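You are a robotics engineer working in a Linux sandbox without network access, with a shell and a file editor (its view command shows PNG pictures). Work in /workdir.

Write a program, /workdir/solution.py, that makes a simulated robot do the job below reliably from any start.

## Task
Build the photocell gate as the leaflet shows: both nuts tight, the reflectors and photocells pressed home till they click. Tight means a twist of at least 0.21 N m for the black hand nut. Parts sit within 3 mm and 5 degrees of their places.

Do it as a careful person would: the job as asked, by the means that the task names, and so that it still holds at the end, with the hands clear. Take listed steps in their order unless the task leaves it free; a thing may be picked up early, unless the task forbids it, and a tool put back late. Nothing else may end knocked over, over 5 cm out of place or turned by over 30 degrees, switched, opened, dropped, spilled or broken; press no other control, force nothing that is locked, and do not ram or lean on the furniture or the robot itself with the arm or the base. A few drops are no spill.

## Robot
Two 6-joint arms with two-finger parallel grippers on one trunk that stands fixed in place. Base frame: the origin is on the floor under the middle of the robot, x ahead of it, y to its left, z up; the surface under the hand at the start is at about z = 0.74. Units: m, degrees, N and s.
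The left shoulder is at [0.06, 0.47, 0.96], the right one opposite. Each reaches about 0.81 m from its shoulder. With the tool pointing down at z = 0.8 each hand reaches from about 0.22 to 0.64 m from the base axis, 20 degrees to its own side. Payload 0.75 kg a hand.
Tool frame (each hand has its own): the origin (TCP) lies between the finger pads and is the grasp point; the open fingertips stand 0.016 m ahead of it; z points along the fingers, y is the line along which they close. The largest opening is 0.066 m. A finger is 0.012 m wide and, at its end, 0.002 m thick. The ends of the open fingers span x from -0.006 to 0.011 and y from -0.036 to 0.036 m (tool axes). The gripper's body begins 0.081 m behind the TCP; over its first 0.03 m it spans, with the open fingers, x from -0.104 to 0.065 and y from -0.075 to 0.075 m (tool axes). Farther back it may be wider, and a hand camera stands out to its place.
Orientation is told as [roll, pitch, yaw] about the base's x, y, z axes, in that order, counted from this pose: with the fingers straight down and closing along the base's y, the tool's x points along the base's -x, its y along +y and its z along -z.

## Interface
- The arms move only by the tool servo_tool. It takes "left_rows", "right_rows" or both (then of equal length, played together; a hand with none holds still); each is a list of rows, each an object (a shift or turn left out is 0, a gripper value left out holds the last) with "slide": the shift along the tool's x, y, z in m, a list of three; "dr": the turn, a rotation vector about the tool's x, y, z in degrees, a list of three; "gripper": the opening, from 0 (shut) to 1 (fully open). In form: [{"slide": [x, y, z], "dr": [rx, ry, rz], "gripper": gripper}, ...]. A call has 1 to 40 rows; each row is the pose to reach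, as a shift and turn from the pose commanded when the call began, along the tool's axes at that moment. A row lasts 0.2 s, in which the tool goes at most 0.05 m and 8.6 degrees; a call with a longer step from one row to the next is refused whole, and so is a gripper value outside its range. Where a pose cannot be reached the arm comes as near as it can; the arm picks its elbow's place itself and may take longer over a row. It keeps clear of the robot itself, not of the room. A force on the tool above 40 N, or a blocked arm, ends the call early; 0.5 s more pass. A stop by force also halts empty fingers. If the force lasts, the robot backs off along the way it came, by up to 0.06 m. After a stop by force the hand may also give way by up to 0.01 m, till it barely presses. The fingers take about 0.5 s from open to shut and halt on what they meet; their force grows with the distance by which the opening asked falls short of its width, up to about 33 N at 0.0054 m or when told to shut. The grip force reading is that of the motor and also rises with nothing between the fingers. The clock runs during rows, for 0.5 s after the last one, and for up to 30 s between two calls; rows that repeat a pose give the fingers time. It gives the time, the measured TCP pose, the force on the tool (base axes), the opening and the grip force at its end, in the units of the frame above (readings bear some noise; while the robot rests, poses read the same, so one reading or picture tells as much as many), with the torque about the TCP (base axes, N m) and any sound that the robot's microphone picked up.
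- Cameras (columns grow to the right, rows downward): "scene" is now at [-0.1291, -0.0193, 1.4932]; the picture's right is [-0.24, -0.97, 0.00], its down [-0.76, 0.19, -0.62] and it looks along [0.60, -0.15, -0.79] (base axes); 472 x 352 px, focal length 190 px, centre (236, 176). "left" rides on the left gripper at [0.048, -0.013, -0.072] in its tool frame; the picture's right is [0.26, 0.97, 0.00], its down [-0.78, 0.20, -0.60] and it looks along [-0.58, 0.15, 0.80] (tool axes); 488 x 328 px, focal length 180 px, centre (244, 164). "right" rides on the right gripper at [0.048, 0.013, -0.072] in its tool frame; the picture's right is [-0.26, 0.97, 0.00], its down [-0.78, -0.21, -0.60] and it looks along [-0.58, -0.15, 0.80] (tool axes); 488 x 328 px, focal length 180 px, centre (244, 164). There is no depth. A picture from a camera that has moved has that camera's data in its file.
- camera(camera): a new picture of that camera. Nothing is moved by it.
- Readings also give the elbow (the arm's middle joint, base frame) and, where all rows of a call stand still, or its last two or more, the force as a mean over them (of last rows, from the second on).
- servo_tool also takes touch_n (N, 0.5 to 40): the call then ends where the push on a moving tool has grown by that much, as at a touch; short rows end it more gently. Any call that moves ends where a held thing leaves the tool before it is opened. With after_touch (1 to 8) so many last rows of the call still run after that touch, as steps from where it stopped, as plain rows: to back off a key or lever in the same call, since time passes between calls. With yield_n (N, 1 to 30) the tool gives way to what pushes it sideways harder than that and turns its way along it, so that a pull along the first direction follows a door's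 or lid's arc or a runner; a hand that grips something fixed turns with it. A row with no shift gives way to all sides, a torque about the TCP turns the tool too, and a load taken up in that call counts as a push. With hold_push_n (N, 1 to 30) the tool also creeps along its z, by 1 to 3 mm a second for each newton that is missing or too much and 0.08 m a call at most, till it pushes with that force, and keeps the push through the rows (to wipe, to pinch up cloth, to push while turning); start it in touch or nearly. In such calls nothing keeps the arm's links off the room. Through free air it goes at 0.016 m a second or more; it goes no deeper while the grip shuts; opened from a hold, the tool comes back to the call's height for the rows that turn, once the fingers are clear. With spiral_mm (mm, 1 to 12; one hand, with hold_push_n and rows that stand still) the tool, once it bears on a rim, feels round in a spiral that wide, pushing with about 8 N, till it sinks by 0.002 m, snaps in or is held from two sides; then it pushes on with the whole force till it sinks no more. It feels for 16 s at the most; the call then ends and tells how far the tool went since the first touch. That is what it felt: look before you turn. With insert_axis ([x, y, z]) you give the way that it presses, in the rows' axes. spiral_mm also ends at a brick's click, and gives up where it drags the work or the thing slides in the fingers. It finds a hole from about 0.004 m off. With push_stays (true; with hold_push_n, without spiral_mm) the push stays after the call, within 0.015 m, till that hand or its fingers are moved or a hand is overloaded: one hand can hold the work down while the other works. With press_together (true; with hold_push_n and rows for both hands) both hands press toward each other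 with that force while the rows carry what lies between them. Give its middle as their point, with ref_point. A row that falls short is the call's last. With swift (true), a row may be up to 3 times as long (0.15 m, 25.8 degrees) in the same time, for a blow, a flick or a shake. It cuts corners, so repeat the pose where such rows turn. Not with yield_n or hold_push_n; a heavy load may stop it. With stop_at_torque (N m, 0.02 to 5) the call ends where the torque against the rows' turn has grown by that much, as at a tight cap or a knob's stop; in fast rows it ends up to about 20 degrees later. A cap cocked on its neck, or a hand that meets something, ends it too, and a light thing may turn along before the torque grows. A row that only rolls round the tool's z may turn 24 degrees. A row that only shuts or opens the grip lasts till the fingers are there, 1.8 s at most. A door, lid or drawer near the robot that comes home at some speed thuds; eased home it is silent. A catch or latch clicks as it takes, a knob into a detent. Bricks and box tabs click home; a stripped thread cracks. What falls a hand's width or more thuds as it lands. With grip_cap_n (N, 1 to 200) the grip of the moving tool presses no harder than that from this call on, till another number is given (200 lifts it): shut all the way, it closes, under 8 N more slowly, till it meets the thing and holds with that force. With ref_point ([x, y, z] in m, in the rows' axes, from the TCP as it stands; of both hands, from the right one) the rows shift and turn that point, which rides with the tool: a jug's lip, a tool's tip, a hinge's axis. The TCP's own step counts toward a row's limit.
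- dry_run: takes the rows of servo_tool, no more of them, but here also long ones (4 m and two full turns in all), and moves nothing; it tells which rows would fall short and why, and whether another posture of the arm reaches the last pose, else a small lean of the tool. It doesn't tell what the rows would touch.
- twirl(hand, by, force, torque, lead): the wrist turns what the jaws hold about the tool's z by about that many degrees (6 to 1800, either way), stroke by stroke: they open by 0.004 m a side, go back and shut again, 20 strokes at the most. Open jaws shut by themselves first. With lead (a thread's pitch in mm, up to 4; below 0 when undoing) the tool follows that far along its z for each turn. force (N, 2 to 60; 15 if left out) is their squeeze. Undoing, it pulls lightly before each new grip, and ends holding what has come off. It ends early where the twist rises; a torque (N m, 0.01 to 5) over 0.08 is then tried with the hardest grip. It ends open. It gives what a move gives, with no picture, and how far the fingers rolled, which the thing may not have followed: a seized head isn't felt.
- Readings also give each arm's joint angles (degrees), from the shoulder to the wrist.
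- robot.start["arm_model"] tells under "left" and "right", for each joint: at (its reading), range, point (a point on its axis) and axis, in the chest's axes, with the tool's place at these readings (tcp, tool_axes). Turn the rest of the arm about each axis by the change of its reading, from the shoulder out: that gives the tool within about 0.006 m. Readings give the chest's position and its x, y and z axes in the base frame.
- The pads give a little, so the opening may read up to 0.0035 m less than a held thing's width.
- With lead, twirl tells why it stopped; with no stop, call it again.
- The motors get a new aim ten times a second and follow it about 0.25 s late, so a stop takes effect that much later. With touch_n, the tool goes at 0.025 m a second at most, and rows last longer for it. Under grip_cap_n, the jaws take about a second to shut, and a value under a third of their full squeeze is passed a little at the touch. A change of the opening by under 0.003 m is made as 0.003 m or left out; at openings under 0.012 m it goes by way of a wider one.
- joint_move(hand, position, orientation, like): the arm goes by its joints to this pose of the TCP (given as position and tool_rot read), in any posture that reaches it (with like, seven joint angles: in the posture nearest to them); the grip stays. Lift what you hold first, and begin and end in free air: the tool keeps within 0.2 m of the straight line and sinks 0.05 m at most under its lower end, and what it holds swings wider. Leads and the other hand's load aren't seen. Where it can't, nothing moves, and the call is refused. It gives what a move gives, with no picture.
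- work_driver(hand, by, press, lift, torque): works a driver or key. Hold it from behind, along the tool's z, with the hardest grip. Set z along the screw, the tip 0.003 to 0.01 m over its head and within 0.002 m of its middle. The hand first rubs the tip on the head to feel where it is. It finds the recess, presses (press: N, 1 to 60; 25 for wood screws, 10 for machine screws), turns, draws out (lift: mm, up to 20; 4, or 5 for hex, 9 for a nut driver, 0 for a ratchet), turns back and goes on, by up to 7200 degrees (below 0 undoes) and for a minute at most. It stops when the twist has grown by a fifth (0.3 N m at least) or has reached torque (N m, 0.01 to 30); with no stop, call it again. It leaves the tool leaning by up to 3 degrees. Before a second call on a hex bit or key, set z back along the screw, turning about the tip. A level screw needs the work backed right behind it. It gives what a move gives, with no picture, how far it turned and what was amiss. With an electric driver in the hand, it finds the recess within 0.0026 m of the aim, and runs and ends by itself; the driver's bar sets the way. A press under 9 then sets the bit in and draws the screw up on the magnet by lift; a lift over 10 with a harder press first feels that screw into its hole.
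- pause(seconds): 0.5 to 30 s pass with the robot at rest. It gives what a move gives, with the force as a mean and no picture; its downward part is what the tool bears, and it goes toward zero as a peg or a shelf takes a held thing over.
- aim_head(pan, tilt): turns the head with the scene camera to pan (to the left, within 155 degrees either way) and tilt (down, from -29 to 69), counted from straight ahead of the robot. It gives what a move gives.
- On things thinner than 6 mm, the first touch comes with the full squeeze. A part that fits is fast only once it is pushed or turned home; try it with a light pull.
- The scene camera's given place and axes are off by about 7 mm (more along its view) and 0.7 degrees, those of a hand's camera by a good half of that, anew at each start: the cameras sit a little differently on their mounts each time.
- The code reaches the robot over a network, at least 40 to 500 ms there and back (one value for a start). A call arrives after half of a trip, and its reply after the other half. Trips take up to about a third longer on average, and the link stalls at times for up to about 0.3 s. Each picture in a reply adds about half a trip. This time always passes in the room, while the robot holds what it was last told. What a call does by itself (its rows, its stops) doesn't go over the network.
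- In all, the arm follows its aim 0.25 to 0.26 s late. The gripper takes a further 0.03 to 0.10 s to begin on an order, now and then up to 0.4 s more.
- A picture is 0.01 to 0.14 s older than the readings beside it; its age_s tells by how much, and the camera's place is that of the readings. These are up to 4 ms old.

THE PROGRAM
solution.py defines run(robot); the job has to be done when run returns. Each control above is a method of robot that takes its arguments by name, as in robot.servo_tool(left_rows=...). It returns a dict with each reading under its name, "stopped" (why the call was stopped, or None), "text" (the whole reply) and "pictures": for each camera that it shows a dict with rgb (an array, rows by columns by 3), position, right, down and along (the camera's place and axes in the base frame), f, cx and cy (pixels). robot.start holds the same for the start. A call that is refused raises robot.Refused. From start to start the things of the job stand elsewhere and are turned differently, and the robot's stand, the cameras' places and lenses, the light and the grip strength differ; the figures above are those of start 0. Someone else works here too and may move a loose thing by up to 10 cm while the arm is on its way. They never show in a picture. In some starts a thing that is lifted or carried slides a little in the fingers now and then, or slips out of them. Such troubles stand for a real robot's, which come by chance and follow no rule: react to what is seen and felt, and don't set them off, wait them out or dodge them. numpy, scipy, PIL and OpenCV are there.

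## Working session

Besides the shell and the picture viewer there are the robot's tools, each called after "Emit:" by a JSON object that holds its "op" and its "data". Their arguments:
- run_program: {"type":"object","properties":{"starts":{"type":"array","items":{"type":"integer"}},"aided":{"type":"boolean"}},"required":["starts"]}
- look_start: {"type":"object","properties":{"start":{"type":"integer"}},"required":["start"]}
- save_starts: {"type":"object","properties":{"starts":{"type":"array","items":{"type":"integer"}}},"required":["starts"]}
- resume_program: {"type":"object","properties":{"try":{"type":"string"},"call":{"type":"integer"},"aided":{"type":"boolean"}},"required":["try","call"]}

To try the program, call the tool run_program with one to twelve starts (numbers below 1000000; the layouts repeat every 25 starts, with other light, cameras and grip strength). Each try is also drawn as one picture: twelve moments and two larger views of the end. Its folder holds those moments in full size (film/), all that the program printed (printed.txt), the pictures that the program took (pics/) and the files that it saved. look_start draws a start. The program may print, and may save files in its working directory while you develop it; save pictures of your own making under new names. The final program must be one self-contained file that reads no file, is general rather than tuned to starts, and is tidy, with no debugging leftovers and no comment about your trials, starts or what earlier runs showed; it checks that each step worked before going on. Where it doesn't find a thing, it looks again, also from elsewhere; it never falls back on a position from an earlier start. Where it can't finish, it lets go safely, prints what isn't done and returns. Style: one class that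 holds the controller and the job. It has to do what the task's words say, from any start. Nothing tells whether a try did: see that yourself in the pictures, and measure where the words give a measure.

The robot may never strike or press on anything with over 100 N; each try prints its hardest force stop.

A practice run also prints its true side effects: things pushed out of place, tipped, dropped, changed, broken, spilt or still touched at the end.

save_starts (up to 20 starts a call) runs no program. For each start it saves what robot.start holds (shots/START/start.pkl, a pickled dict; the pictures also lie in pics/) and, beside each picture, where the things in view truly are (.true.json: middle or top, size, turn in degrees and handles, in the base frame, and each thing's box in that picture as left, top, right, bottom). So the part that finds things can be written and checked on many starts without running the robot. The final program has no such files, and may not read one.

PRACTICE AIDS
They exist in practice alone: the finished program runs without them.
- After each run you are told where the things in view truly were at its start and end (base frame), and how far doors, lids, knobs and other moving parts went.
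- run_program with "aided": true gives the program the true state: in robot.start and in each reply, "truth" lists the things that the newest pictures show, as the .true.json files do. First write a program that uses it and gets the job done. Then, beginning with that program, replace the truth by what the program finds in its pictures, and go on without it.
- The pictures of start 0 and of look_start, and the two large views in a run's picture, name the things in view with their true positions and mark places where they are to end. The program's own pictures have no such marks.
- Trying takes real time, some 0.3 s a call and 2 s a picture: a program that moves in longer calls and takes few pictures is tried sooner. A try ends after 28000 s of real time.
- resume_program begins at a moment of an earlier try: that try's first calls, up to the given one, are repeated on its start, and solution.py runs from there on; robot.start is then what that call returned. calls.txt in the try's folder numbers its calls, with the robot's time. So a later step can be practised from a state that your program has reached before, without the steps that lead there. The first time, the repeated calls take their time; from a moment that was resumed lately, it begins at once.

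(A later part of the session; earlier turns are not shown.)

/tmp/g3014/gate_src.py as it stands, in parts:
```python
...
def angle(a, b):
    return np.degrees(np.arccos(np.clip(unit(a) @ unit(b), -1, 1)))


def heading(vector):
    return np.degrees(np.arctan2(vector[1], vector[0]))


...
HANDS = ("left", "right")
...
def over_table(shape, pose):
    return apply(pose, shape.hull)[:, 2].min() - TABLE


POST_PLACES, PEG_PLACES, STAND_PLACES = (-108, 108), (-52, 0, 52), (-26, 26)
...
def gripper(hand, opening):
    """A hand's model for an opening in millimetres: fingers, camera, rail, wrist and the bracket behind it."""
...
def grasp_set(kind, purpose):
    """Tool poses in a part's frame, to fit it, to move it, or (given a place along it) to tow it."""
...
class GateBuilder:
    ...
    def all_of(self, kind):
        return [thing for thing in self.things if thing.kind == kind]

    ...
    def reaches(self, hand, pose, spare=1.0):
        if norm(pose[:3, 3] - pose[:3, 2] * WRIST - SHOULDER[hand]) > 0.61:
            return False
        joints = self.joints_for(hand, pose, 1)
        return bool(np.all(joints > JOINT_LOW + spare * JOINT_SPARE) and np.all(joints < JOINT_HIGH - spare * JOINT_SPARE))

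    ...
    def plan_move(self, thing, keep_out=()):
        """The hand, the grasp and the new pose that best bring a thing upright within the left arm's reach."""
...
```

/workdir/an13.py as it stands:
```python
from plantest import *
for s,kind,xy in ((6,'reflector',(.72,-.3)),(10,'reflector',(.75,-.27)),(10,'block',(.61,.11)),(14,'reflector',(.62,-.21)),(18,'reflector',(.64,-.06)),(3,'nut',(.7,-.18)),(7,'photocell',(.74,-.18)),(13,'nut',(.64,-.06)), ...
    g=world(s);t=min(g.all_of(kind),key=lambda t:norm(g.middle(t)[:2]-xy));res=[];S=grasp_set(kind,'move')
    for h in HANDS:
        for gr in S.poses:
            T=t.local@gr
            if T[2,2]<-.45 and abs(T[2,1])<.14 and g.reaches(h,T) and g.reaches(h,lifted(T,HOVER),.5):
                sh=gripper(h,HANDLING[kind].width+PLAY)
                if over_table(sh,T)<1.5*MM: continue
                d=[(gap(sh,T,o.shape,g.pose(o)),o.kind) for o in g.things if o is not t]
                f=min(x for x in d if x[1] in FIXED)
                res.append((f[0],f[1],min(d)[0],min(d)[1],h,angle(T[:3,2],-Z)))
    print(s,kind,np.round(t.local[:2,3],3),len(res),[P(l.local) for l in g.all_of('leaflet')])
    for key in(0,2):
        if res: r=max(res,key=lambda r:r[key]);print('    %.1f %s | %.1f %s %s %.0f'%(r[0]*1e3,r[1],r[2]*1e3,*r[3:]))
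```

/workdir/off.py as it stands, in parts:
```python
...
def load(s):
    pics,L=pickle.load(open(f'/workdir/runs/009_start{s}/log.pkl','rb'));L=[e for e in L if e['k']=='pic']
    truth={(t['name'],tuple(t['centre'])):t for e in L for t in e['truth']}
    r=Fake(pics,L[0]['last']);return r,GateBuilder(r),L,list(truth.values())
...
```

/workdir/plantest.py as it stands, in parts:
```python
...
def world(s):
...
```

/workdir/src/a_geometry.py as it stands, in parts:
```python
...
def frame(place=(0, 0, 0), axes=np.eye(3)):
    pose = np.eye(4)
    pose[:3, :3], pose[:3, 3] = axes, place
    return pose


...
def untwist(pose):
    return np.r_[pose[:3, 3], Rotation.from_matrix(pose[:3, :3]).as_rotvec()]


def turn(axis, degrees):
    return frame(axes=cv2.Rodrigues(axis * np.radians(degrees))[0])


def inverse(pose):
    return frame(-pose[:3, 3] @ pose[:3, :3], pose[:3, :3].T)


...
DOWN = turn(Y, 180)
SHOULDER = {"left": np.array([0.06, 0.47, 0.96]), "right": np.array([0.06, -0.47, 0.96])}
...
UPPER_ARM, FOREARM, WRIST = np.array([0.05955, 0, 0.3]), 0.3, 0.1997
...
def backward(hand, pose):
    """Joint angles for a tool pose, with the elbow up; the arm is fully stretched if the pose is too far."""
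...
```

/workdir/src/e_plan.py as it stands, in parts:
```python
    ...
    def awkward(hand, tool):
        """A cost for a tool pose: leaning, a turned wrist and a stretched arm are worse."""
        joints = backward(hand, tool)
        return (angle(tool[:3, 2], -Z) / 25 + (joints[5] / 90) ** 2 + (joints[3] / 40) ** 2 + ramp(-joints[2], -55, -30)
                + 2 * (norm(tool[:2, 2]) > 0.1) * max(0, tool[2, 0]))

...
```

```bash
cd /workdir && python3 - <<'E'
import pickle
d=pickle.load(open('shots/0/start.pkl','rb'))
m=d['arm_model']['right']
print(type(m),m.keys() if hasattr(m,'keys') else '')
for j in m['joints']: print(j)
E
cat kin.py | head -40; grep -l dry_run runs/*/solution.py; for f in $(grep -l dry_run runs/*/solution.py); do head -c 3000 $(dirname $f)/printed.txt; done
```

```text
<class 'dict'> dict_keys(['at', 'range', 'point', 'axis', 'slides', 'tcp', 'tool_axes'])
import numpy as np
from scipy.spatial.transform import Rotation as Rot
R0=np.diag([-1.,1.,-1.])
def rpy2R(r): return Rot.from_euler('xyz',r,degrees=True).as_matrix()@R0
def R2rpy(R): return Rot.from_matrix(R@R0.T).as_euler('xyz',degrees=True)
def Rz(a): c,s=np.cos(a),np.sin(a); return np.array([[c,-s,0],[s,c,0],[0,0,1.]])
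def Ry(a): c,s=np.cos(a),np.sin(a); return np.array([[c,0,s],[0,1.,0],[-s,0,c]])
def Rx(a): c,s=np.cos(a),np.sin(a); return np.array([[1.,0,0],[0,c,-s],[0,s,c]])
SH={'left':np.array([0.06,0.47,0.96]),'right':np.array([0.06,-0.47,0.96])}
SG={'left':np.array([-1,1,1,-1,1,-1.]),'right':np.ones(6)}
UP=np.array([0.05955,0,0.3]); L2=0.3; L3=0.1997
def fk(h,q):
    q=np.radians(q)*SG[h]
    R=Rz(q[0])@Ry(q[1]); p=SH[h]+R@UP
    R=R@Ry(q[2]); p=p+R[:,2]*L2
    R=R@Rz(q[3])@Ry(q[4])@Rz(q[5]); p=p+R[:,2]*L3
    return p,R
def ik(h,p,R):
    w=np.array(p)-R[:,2]*L3-SH[h]
    a=np.arctan2(w[1],w[0]); r=np.hypot(w[0],w[1]); d=np.hypot(r,w[2]); L1=np.linalg.norm(UP); off=np.arctan2(UP[0],UP[2])
    if d>=L1+L2: return None
    b=np.arccos((L1*L1+d*d-L2*L2)/(2*L1*d)); e=np.pi-np.arccos((L1*L1+L2*L2-d*d)/(2*L1*L2))
    q2=np.arctan2(r,w[2])-b-off; q3=e+off
    M=(Rz(a)@Ry(q2+q3)).T@R
    q5=np.arccos(np.clip(M[2,2],-1,1)); q4=np.arctan2(M[1,2],M[0,2]); q6=np.arctan2(M[2,1],-M[2,0])
    return np.degrees([a,q2,q3,q4,q5,q6])*SG[h]
if __name__=='__main__':
    import pickle
    for s in range(5):
        d=pickle.load(open(f'shots/{s}/start.pkl','rb'))
        for h in SH:
            m=d['arm_model'][h]; q=np.delete(m['at'],2)
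            p,R=fk(h,q); P=d[h+'_position']; Q=rpy2R(d[h+'_tool_rot'])
            c=d['pictures'][h]; C=np.c_[c['right'],c['down'],c['along']]
            print(np.round((p-P)*1e3,1),np.round(Rot.from_matrix(R@Q.T).as_rotvec(degrees=True),2),np.round(ik(h,P,Q)-q,2),np.round(R.T@(c['position']-P),4),np.round(R.T@C,4).T.ravel())
runs/007_start13/solution.py
runs/007_start14/solution.py
runs/007_start9/solution.py
runs/008_start9/solution.py
t0 1798109729.4154766
-0.1, 0.07, -0.08]
right_gripper_width: 0.066
right_grasp_force: 0.1
right_joint angles: [13.7, -8.9, 0.0, 112.7, 0.0, 77.5, 13.7]
right_elbow: [0.0718, -0.4671, 1.266]
chest position: [-0.0001, 0.0001, 0.96]
chest axes: [[1.0, 0.0, 0.0], [0.0, 1.0, 0.0], [0.0, 0.0, 1.0]]
head pan, tilt: [0.7, 54.4]
0.09, 0.05, -0.11]
right_gripper_width: 0.066
right_grasp_force: 0.0
right_joint angles: [13.7, -9.0, 0.0, 112.9, 0.0, 77.4, 13.6]
right_elbow: [0.0718, -0.4671, 1.266]
chest position: [-0.0001, 0.0001, 0.96]
chest axes: [[1.0, 0.0, 0.0], [0.0, 1.0, 0.0], [0.0, 0.0, 1.0]]
head pan, tilt: [0.7, 54.4]
3 1.5 [-1.4 -0.9 -0.7] [ 0.21 -0.04  0.2   0.   -0.16  0.21] [ 0.11 -0.31 -0.1   0.25 -0.14  0.09]
3 1.5 [ 0.6  0.6 -0.3] [-0.02  0.02  0.04 -0.21 -0.06  0.03] [ 0.13 -0.33 -0.13  0.46 -0.08  0.06]
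3 1.5 [-0.1  0.1  0.2] [-0.05 -0.1   0.11  0.11 -0.11  0.12] [ 0.18 -0.23 -0.25  0.35  0.03 -0.07]
3 1.5 [-0.1  0.3 -0.1] [-0.02  0.08 -0.11 -0.01  0.22 -0.21] [ 0.19 -0.31 -0.14  0.36 -0.2   0.14]
3 1.5 [ 0.1 -0.6  0.8] [ 0.05  0.05 -0.23  0.    0.18  0.05] [ 0.14 -0.36  0.1   0.36 -0.38  0.1 ]
3 1.5 [ 0.3  0.2 -0.9] [-0.05 -0.07  0.28  0.01 -0.41 -0.05] [ 0.19 -0.29 -0.19  0.35  0.03  0.15]
3 1.5 [-0.4  0.2  0.1] [ 0.02 -0.08  0.11  0.   -0.02  0.12] [ 0.18 -0.21 -0.3   0.35  0.06  0.03]
-0.05, 0.08, -0.06]
right_gripper_width: 0.066
right_grasp_force: 0.0
right_joint angles: [13.6, -9.2, 0.0, 113.1, 0.1, 77.4, 13.6]
right_elbow: [0.0709, -0.467, 1.266]
chest position: [-0.0001, 0.0001, 0.96]
chest axes: [[1.0, 0.0, 0.0], [0.0, 1.0, 0.0], [0.0, 0.0, 1.0]]
head pan, tilt: [0.7, 54.4]
6 1.5 [-0.4  0.2 -2. ] [-0.02  0.03  0.33  0.12 -0.29  0.06] [ 0.34 -0.38 -0.23  0.13 -0.01  0.24]
6 1.5 [0.4 0.1 0.5] [-0.07 -0.15  0.15  0.04 -0.22 -0.07] [ 0.41 -0.23 -0.38  0.08  0.21  0.31]
6 1.5 [-0.1 -0.3 -0.4] [ 0.13  0.26 -0.34 -0.24  0.36 -0.04] [ 0.28 -0.49 -0.04  0.32 -0.14  0.35]
6 1.5 [ 0.4 -0.1  0. ] [-0.11  0.02 -0.04  0.19 -0.04 -0.04] [ 0.4  -0.51 -0.    0.13 -0.1   0.4 ]
6 1.5 [ 0.  -0.2  0.7] [ 0.07 -0.11  0.04 -0.15 -0.1   0.3 ] [ 0.32 -0.4  -0.04  0.28 -0.01  0.1 ]
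6 1.5 [-0.3  0.4 -0.1] [-0.03 -0.12  0.22  0.1  -0.12 -0.25] [ 0.35 -0.28 -0.26  0.18  0.12  0.35]
6 1.5 [-0.9  0.1 -0.8] [ 0.09 -0.09  0.3   0.   -0.21  0.29] [ 0.27 -0.19 -0.56  0.18  0.33  0.06]
[-0.04, 0.03, -0.14]
right_gripper_width: 0.066
right_grasp_force: 0.1
right_joint angles: [13.6, -9.3, 0.0, 113.2, 0.1, 77.4, 13.5]
right_elbow: [0.07, -0.468, 1.2658]
chest position: [-0.0001, 0.0001, 0.96]
chest axes: [[1.0, 0.0, 0.0], [0.0, 1.0, 0.0], [0.0, 0.0, 1.0]]
head pan, tilt: [0.7, 54.4]
Traceback (most recent call last):
  File "solution.py", line 72, in run
    path([back,back]+[back+(qc-back)*(k+1)/n for k in range(n)])
right_gripper_width: 0.066
right_grasp_force: 0.1
right_joint angles: [13.8, -9.0, 0.0, 112.7, 0.1, 77.6, 13.6]
right_elbow: [0.0711, -0.4669, 1.266]
chest position: [0.0, 0.0002, 0.96]
chest axes: [[1.0, 0.0, 0.0], [0.0, 1.0, 0.0], [0.0, 0.0, 1.0]]
head pan, tilt: [-4.5, 48.3]
: [-0.02, 0.12, -0.1]
right_gripper_width: 0.066
right_grasp_force: 0.1
right_joint angles: [13.8, -9.1, 0.0, 112.8, 0.1, 77.6, 13.6]
right_elbow: [0.0711, -0.4669, 1.266]
chest position: [0.0, 0.0002, 0.96]
chest axes: [[1.0, 0.0, 0.0], [0.0, 1.0, 0.0], [0.0, 0.0, 1.0]]
head pan, tilt: [-4.5, 48.3]
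3 1.5 [-0.5  1.2 -3.2] [-0.07 -0.06  0.72  0.   -0.66  0.03] [ 0.39 -0.29 -0.62  0.25  0.36  0.27]
3 1.5 [ 0.6 -0.5  0.1] [-0.01  0.01 -0.04  0.01 -0.17 -0.11] [ 0.4  -0.3  -0.59  0.24  0.54  0.38]
3 1.5 [0.3 0.2 2.1] [-0.04  0.04 -0.48 -0.01  0.64 -0.24] [ 0.44 -0.35 -0.11  0.25 -0.1   0.62]
3 1.5 [-2.1 -0.9  0.3] [ 0.27 -0.31  0.42  0.01 -0.3   0.27] [ 0.17 -0.03 -0.52  0.24  0.2   0.35]
3 1.5 [2.4 0.3 0.1] [-0.28  0.42 -0.65  0.1   0.44 -0.01] [ 0.45 -0.45  0.13  0.15 -0.23  0.36]
3 1.5 [-1.3  1.2  1.2] [-0.09 -0.45  0.44  0.21 -0.09 -0.25] [ 0.55  0.   -0.31 -0.06 -0.15  0.61]
3 1.5 [-1.3 -1.2 -1.9] [ 0.32  0.    0.37 -0.2  -0.48  0.37] [ 0.23 -0.   -0.68  0.14  0.33  0.23]
ue: [0.02, 0.08, -0.13]
right_gripper_width: 0.066
right_grasp_force: 0.0
right_joint angles: [13.7, -9.2, 0.0, 113.1, 0.1, 77.5, 13.5]
right_elbow: [0.07, -0.4671, 1.266]
chest position: [0.0, 0.0002, 0.96]
chest axes: [[1.0, 0.0, 0.0], [0.0, 1.0, 0.0], [0.0, 0.0, 1.0]]
head pan, tilt: [-4.5, 48.3]
6 1.5 [ 0.1  0.4 -1.5] [-0.1   0.11  0.12  0.15 -0.06  0.08] [ 0.42 -0.46 -0.02  0.1  -0.24  0.22]
6 1.5 [ 0.2  0.  -1.3] [ 0.01  0.15  0.   -0.07 -0.03  0.12] [ 0.41 -0.61 -0.02  0.17 -0.21  0.1 ]
6 1.5 [-1.4 -2.   0.7] [ 0.26 -0.1   0.04 -0.01 -0.34 -0.03] [ 0.14 -0.5  -0.05  0.18  0.13  0.13]
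6 1.5 [ 1.   2.6 -0.1] [-0.22 -0.35  0.59 -0.1  -0.21 -0.  ] [ 0.36 -0.15 -0.64  0.28  0.34  0.14]
6 1.5 [-0.1 -0.1  0. ] [-0.01 -0.08  0.14  0.07 -0.17 -0.12] [ 0.37 -0.07 -0.78  0.2   0.52  0.26]
6 1.5 [ 1.  -1.6  1. ] [-0.01  0.68 -1.31  0.01  1.04 -0.11] [ 0.38 -0.75  0.53  0.2  -0.52  0.37]
6 1.5 [-1.8  0.3  0.3] [ 0.22 -0.61  0.93 -0.14 -0.81  0.34] [ 0.16 -0.15 -0.4   0.33  0.29  0.03]
 [-0.03, 0.04, -0.09]
right_gripper_width: 0.066
right_grasp_force: 0.1
right_joint angles: [13.7, -9.3, 0.0, 113.2, 0.1, 77.5, 13.5]
right_elbow: [0.0701, -0.4679, 1.266]
chest position: [0.0, 0.0002, 0.96]
chest axes: [[1.0, 0.0, 0.0], [0.0, 1.0, 0.0], [0.0, 0.0, 1.0]]
head pan, tilt: [-4.5, 48.3]
Traceback (most recent call last):
  File "solution.py", line 72, in run
    path([back,back]+[back+(qc-back)*(k+1)/n for k in range(n)])
.06, 0.07, -0.1]
right_gripper_width: 0.0661
right_grasp_force: 0.1
right_joint angles: [13.8, -9.1, 0.0, 113.0, -0.1, 77.4, 13.9]
right_elbow: [0.0711, -0.4671, 1.2661]
chest position: [-0.0001, -0.0, 0.96]
chest axes: [[1.0, 0.0, 0.0], [0.0, 1.0, 0.0], [0.0, 0.0, 1.0]]
head pan, tilt: [-1.7, 50.5]
.09, 0.09, -0.1]
right_gripper_width: 0.0661
right_grasp_force: 0.2
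right_joint angles: [13.8, -9.2, 0.0, 113.1, -0.1, 77.3, 13.8]
right_elbow: [0.0711, -0.4671, 1.2661]
chest position: [-0.0001, -0.0, 0.96]
chest axes: [[1.0, 0.0, 0.0], [0.0, 1.0, 0.0], [0.0, 0.0, 1.0]]
head pan, tilt: [-1.7, 50.5]
3 1.5 [ 0.4 -0.6  0.4] [ 0.02  0.18 -0.35 -0.    0.27  0.12] [ 0.3  -0.53  0.45  0.25 -0.57  0.18]
3 1.5 [-1.1  0.  -1.2] [ 0.   -0.21  0.56  0.21 -0.54 -0.15] [ 0.29 -0.31 -0.12  0.04 -0.03  0.33]
3 1.5 [0.3 0.  0.9] [ 0.07  0.12 -0.36 -0.21  0.43  0.12] [ 0.23 -0.43  0.25  0.25 -0.46  0.21]
3 1.5 [-0.7 -0.7 -0.5] [ 0.04 -0.04  0.16  0.21 -0.21 -0.02] [ 0.19 -0.39  0.09  0.04 -0.25  0.23]
3 1.5 [0.5 0.5 0. ] [-0.    0.   -0.   -0.21 -0.01  0.25] [ 0.19 -0.39  0.09  0.25 -0.24 -0.02]
3 1.5 [2.1 0.4 0.6] [-0.27  0.27 -0.53  0.1   0.36 -0.39] [ 0.46 -0.67  0.62  0.15 -0.61  0.37]
3 1.5 [-3.4 -0.2 -1.4] [ 0.37 -0.37  0.83 -0.1  -0.47  0.4 ] [ 0.09 -0.3  -0.21  0.25 -0.14 -0.03]
.04, 0.05, -0.04]
right_gripper_width: 0.0661
right_grasp_force: 0.0
right_joint angles: [13.8, -9.3, 0.0, 113.3, -0.1, 77.3, 13.8]
right_elbow: [0.0703, -0.468, 1.2659]
chest position: [-0.0001, -0.0, 0.96]
chest axes: [[1.0, 0.0, 0.0], [0.0, 1.0, 0.0], [0.0, 0.0, 1.0]]
head pan, tilt: [-1.7, 50.5]
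6 1.5 [-1.2 -0.4 -2.5] [ 0.13 -0.14  0.7   0.04 -0.79  0.02] [ 0.19 -0.21 -0.6   0.21  0.49  0.28]
6 1.5 [0.6 0.  1.2] [-0.1   0.32 -0.75  0.1   0.82 -0.22] [ 0.3  -0.53  0.14  0.1  -0.33  0.5 ]
6 1.5 [ 0.3  0.2 -0.9] [ 0.03 -0.17  0.45 -0.18 -0.55  0.06] [ 0.27 -0.36 -0.31  0.28  0.22  0.44]
6 1.5 [-0.3 -0.1 -0.2] [-0.01  0.04 -0.03  0.12  0.06  0.17] [ 0.28 -0.4  -0.28  0.15  0.16  0.27]
6 1.5 [ 0.3 -0.3  1. ] [-0.03  0.2  -0.52  0.05  0.51 -0.24] [ 0.31 -0.6   0.24  0.1  -0.36  0.51]
6 1.5 [-0.4  0.  -0.1] [ 0.18 -0.12  0.22 -0.35 -0.21  0.13] [ 0.13 -0.48  0.02  0.45 -0.14  0.38]
6 1.5 [ 0.6 -0.7 -0.4] [-0.17  0.06 -0.01  0.36 -0.25 -0.02] [ 0.3  -0.54  0.03  0.08  0.1   0.4 ]
.05, 0.02, -0.09]
right_gripper_width: 0.0661
right_grasp_force: 0.1
right_joint angles: [13.7, -9.5, 0.0, 113.4, -0.1, 77.2, 13.7]
right_elbow: [0.0689, -0.468, 1.2659]
chest position: [-0.0001, -0.0, 0.96]
chest axes: [[1.0, 0.0, 0.0], [0.0, 1.0, 0.0], [0.0, 0.0, 1.0]]
head pan, tilt: [-1.7, 50.5]
Traceback (most recent call last):
  File "solution.py", line 72, in run
    path([back,back]+[back+(qc-back)*(k+1)/n for k in range(n)])
.06, 0.07, -0.1]
right_gripper_width: 0.0661
right_grasp_force: 0.1
right_joint angles: [13.8, -9.1, 0.0, 113.0, -0.1, 77.4, 13.9]
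right_elbow: [0.0711, -0.4671, 1.2661]
chest position: [-0.0001, -0.0, 0.96]
chest axes: [[1.0, 0.0, 0.0], [0.0, 1.0, 0.0], [0.0, 0.0, 1.0]]
head pan, tilt: [-1.7, 50.5]
.09, 0.09, -0.1]
right_gripper_width: 0.0661
right_grasp_force: 0.2
right_joint angles: [13.8, -9.2, 0.0, 113.1, -0.1, 77.3, 13.8]
right_elbow: [0.0711, -0.4671, 1.2661]
chest position: [-0.0001, -0.0, 0.96]
chest axes: [[1.0, 0.0, 0.0], [0.0, 1.0, 0.0], [0.0, 0.0, 1.0]]
head pan, tilt: [-1.7, 50.5]
time: 2.7
left_position: [0.3773, 0.1691, 0.9388]
left_tool_rot: [-0.1, 1.9, -44.7]
left_ft_force: [8.4, -8.2, 1.1]
left_torque: [0.08, 0.11, 0.12]
left_gripper_width: 0.0661
left_grasp_force: 0.0
left_joint angles: [43.5, 19.5, 0.0, 86.9, 0.1, 75.5, -1.3]
left_elbow: [0.1731, 0.363, 1.2229]
right_position: [0.3491, -0.3993, 0.9937]
right_tool_rot: [-0.4, 1.2, 0.0]
right_ft_force: [6.2, 2.7, 1.1]
right_torque: [-0.09, 0.09, -0.1]
right_gripper_width: 0.0661
right_grasp_force: 0.2
right_joint angles: [13.8, -9.2, 0.0, 113.1, -0.1, 77.3, 13.8]
right_elbow: [0.0711, -0.4671, 1.2661]
chest position: [-0.0001, -0.0, 0.96]
chest axes: [[1.0, 0.0, 0.0], [0.0, 1.0, 0.0], [0.0, 0.0, 1.0]]
head pan, tilt: [-1.7, 50.5]
{'name': 'gate base', 'centre': [0.487, 0.061, 0.759], 'size': [0.27, 0.08, 0.038], 'yaw': -93.0, 'tilt': 0, 'foot_top_z': [0.74, 0.778]}
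stopped in row 6 (left hand): the force on the tool changed by as much as was asked; the commanded pose now lies on the row's line, as far along as the tool got
time: 9.2 | left_position: [0.4904, 0.1687, 0.7704] | left_tool_rot: [-0.4, 0.2, -92.9] | left_ft_force: [7.3, -5.6, 1.2] | left_torque: [0.17, 0.27, -0.05] | left_gripper_width: 0.0661 | left_grasp_force: 0.0 | left_joint angles: [35.0, 48.4, 0.0, 70.4, 0.0, 61.6, -58.0] | left joints allow a turn about the tool's z of: [110.0, -230.0] | stopped in row 6 (left hand): the force on the tool changed by as much as was asked; the commanded pose now lies on the row's line, as far along as the tool got stopped in row 6 (left hand): the force on the tool changed by as much as was asked; the commanded pose now lies on the row's line, as far along as the tool got dict_keys(['stopped', 'text', 'time', 'left_position', 'left_tool_rot', 'left_ft_force', 'left_torque', 'left_gripper_width', 'left_grasp_force', 'left_joint angles', 'left_elbow', 'right_position', 'right_tool_rot', 'right_ft_force', 'right_torque', 'right_gripper_width', 'right_grasp_force', 'right_joint angles', 'right_elbow', "left joints allow a turn about the tool's z of", 'chest position', 'chest axes', 'head pan, tilt', 'stopped in row 6 (left hand)', 'truth', 'pictures'])
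time: 10.8 | left_position: [0.4904, 0.1687, 0.7704] | left_tool_rot: [-0.3, 0.2, -92.9] | left_ft_force: [6.6, -4.0, 1.0] | left_mean force: [7.27, -4.67, 1.54] | left_torque: [0.14, 0.3, -0.05] | left_gripperTraceback (most recent call last):
  File "<stdin>", line 5, in <module>
KeyError: 'joints'
```

```bash
cd /workdir && python3 - <<'E'
import pickle
d=pickle.load(open('shots/0/start.pkl','rb'))
print(d['arm_model']['right']['range'])
E
cat > exp4.py <<'E'
def run(robot):
    h='right';T0=frame([.3,-.45,1.03])@DOWN
    robot.joint_move(hand=h,position=T0[:3,3].tolist(),orientation=[0,0,0])
    for lean,z in ((0,.76),(35,.755),(45,.752),(45,.80),(55,.80)):
        out=[]
        for span in (.585,.592,.597,.601,.604):
            wz=z+WRIST*np.cos(np.radians(lean))-.96;r=np.sqrt(span**2-wz**2)
            T=frame(SHOULDER[h])@turn(Z,25)@frame([r,0,wz])@turn(Y,-lean)@DOWN@frame(Z*WRIST);c=untwist(inverse(T0)@T)
            t=robot.dry_run(right_rows=[dict(slide=c[:3].tolist(),dr=np.degrees(c[3:]).tolist())])['text']
            print(lean,z,span,np.round(backward(h,T)[[1,2,4]]),t[:110].replace('\n',' '))
E
cat src/a_geometry.py exp4.py > solution.py
```

```text
[[-175.0, 175.0], [-104.0, 70.0], [0.0, 0.0], [2.0, 178.0], [-175.0, 175.0], [-105.0, 126.0], [-175.0, 175.0]]
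```

Emit:
{"op": "run_program", "data": {"starts": [9], "aided": true}}

```text
start 9: the program ran to its end; ended at 4 s after 26 calls; force stops 0; side effects: none; picture: runs/011_start9/film.png
truly, at the start (base frame, m): gate base middle [0.487, 0.061, 0.759], turned -93.0 degrees; gate post middle [0.56, 0.296, 0.816], turned -90.0 degrees; guide block middle [0.424, 0.298, 0.755], turned 29.0 degrees; gate post middle [0.56, 0.244, 0.816], turned -90.0 degrees; guide block middle [0.244, 0.056, 0.755], turned -45.0 degrees; cross bar middle [0.588, 0.057, 0.747], turned -86.0 degrees; black hand nut middle [0.359, -0.024, 0.748], turned -33.0 degrees; black hand nut middle [0.648, -0.149, 0.748], turned 59.0 degrees; barrel photocell middle [0.443, -0.129, 0.783], turned 73.0 degrees; reflector middle [0.321, -0.332, 0.747], turned -164.0 degrees; barrel photocell middle [0.435, -0.226, 0.783], turned 151.0 degrees; reflector middle [0.382, -0.121, 0.747], turned 21.0 degrees; barrel photocell middle [0.372, -0.271, 0.783], turned -36.0 degrees; reflector middle [0.363, 0.1, 0.747], turned -72.0 degrees; leaflet middle [0.766, 0.134, 0.873], turned -92.0 degrees
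truly, at the end (base frame, m): gate base middle [0.487, 0.061, 0.759], turned -93.0 degrees; gate post middle [0.56, 0.296, 0.816], turned -90.0 degrees; guide block middle [0.424, 0.298, 0.755], turned 29.0 degrees; gate post middle [0.56, 0.244, 0.816], turned -90.0 degrees; guide block middle [0.244, 0.056, 0.755], turned -45.0 degrees; cross bar middle [0.588, 0.057, 0.747], turned -86.0 degrees; black hand nut middle [0.359, -0.024, 0.748], turned -33.0 degrees; black hand nut middle [0.648, -0.149, 0.748], turned 59.0 degrees; barrel photocell middle [0.443, -0.129, 0.783], turned 73.0 degrees; reflector middle [0.321, -0.332, 0.747], turned -164.0 degrees; barrel photocell middle [0.435, -0.226, 0.783], turned 151.0 degrees; reflector middle [0.382, -0.121, 0.747], turned 21.0 degrees; barrel photocell middle [0.372, -0.271, 0.783], turned -36.0 degrees; reflector middle [0.363, 0.1, 0.747], turned -72.0 degrees; leaflet middle [0.766, 0.134, 0.873], turned -92.0 degrees
0 0.76 0.585 [64. 41. 75.] every row is in reach
0 0.76 0.592 [67. 36. 78.] every row is in reach
0 0.76 0.597 [69. 31. 80.] every row is in reach
0 0.76 0.601 [72. 26. 83.] every row is in reach
0 0.76 0.604 [74. 20. 85.] right hand would fall short: row 1 (row 1: joint 2 at its end (1 is at the shoulder); short by 0.005 m and 0.0
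35 0.755 0.585 [68. 41. 36.] every row is in reach
35 0.755 0.592 [71. 36. 39.] every row is in reach
35 0.755 0.597 [73. 31. 41.] right hand would fall short: row 1 (row 1: joint 2 at its end (1 is at the shoulder); short by 0.008 m and 1.0
35 0.755 0.601 [76. 26. 44.] right hand would fall short: row 1 (row 1: joint 2 at its end (1 is at the shoulder); short by 0.012 m and 1.0
35 0.755 0.604 [78. 20. 47.] right hand would fall short: row 1 (row 1: joint 2 at its end (1 is at the shoulder); short by 0.016 m and 1.0
45 0.752 0.585 [70. 41. 23.] every row is in reach
45 0.752 0.592 [73. 36. 26.] right hand would fall short: row 1 (row 1: joint 2 at its end (1 is at the shoulder); short by 0.009 m and 1.0
45 0.752 0.597 [75. 31. 29.] right hand would fall short: row 1 (row 1: joint 2 at its end (1 is at the shoulder); short by 0.014 m and 1.0
45 0.752 0.601 [78. 26. 31.] right hand would fall short: row 1 (row 1: joint 2 at its end (1 is at the shoulder); short by 0.019 m and 2.0
45 0.752 0.604 [81. 20. 34.] right hand would fall short: row 1 (row 1: joint 2 at its end (1 is at the shoulder); short by 0.022 m and 2.0
45 0.8 0.585 [66. 41. 28.] every row is in reach
45 0.8 0.592 [68. 36. 31.] every row is in reach
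45 0.8 0.597 [71. 31. 33.] every row is in reach
45 0.8 0.601 [73. 26. 36.] right hand would fall short: row 1 (row 1: joint 2 at its end (1 is at the shoulder); short by 0.007 m and 0.0
45 0.8 0.604 [76. 20. 39.] right hand would fall short: row 1 (row 1: joint 2 at its end (1 is at the shoulder); short by 0.01 m and 1.0 
55 0.8 0.585 [68. 41. 15.] every row is in reach
55 0.8 0.592 [71. 36. 18.] every row is in reach
55 0.8 0.597 [73. 31. 21.] right hand would fall short: row 1 (row 1: joint 2 at its end (1 is at the shoulder); short by 0.008 m and 1.0
55 0.8 0.601 [76. 26. 23.] right hand would fall short: row 1 (row 1: joint 2 at its end (1 is at the shoulder); short by 0.013 m and 1.0
55 0.8 0.604 [79. 20. 26.] right hand would fall short: row 1 (row 1: joint 2 at its end (1 is at the shoulder); short by 0.016 m and 2.0
```

```bash
cd /workdir && sed -i 's/^JOINT_LOW, JOINT_HIGH = .*/JOINT_LOW, JOINT_HIGH = np.array([-100, -40, 22, -120, 8, -170]), np.array([100, 70, 160, 120, 122, 170])/' src/a_geometry.py && sed -i 's/^JOINT_SPARE = .*/JOINT_SPARE = np.array([3, 0.6, 6, 8, 4, 14])/' src/c_filter.py && sed -i 's/ramp(-joints\[2\], -55, -30)$/ramp(-joints[2], -55, -30)\n                + 1.5 * ramp(joints[1], 64, 70)/' src/e_plan.py && export OMP_NUM_THREADS=1 OPENBLAS_NUM_THREADS=1; (timeout 500 python3 plantest.py $(seq 0 2 24) > /tmp/o1 2>&1 &  timeout 500 python3 plantest.py $(seq 1 2 24) > /tmp/o2 2>&1; wait; cat /tmp/o1 /tmp/o2 | grep '!')
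```

```text
6: towl0(0.36,0.05,110)>(0.34,0.27,98) | T0.0 refl10 refr0 refr25 !TOW nutr10 nutr0 phor0 phor0 phor15 8s
10: ok T0.0 refr0 refr0 refr60 !block(0.61,0.11,-137) nutr15 nutr0 phol20 phor0 phor20 3s
14: towl0(0.47,0.03,-91)>(0.36,0.34,-69) | T0.0 refr0 !reflector(0.62,-0.21,-159) refr20 towr30(0.59,0.05,77)>(0.51,0.12,31) | nutr0 nutr0 phor0 phor0 phor0 8s
```

```bash
cd /workdir && sed -i "s/^for s,kind,xy in .*/for s,kind,xy in ((10,'reflector',(.75,-.27)),(10,'block',(.61,.11)),(14,'reflector',(.62,-.21))):/" an13.py && cat >> an13.py <<'E'
    pl=g.plan_move(t)
    if pl: print('   plan',pl[0],angle((t.local@pl[1])[:3,2],-Z),angle((pl[2]@pl[1])[:3,2],-Z),pl[2][2,2],pl[2][:2,3])
g=world(6);t=g.all_of('bar')[0];print(t.local[:2,3],heading(t.local[:3,0]))
for end in POST_PLACES:
  for h in HANDS:
    r=[(round(angle((t.local@gr)[:3,2],-Z)),round(np.degrees(gr[2,1])),round(over_table(gripper(h,46),t.local@gr)*1e3,1)) for gr in grasp_set('bar',end).poses if g.reaches(h,t.local@gr)];print(end,h,r[:20])
E
export OMP_NUM_THREADS=1 OPENBLAS_NUM_THREADS=1; python3 an13.py
```

```text
10 reflector [ 0.75 -0.27] 49 ['(0.70,0.04,-86)']
    32.1 rack | -8.7 photocell right 45
    11.9 rack | -1.4 photocell right 60
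   plan right 60.000000000066166 60.000000000066166 1.0 [0.32 0.08]
10 block [0.61 0.11] 0 ['(0.70,0.04,-86)']
14 reflector [ 0.62 -0.21] 453 []
    -4.6 rack | -4.6 rack right 10
    -4.6 rack | -4.6 rack right 10
[0.64 0.03] -92.0
-108 left [(47, 14, np.float64(-4.6)), (42, 14, np.float64(-4.6)), (37, 14, np.float64(-4.5)), (33, 14, np.float64(-4.4)), (28, 14, np.float64(-4.2)), (47, 14, np.float64(-0.6)), (42, 14, np.float64(-0.6)), (37, 14, np.float64(-0.5)), (33, 14, np.float64(-0.4)), (28, 14, np.float64(-0.2))]
-108 right []
108 left []
108 right []
```

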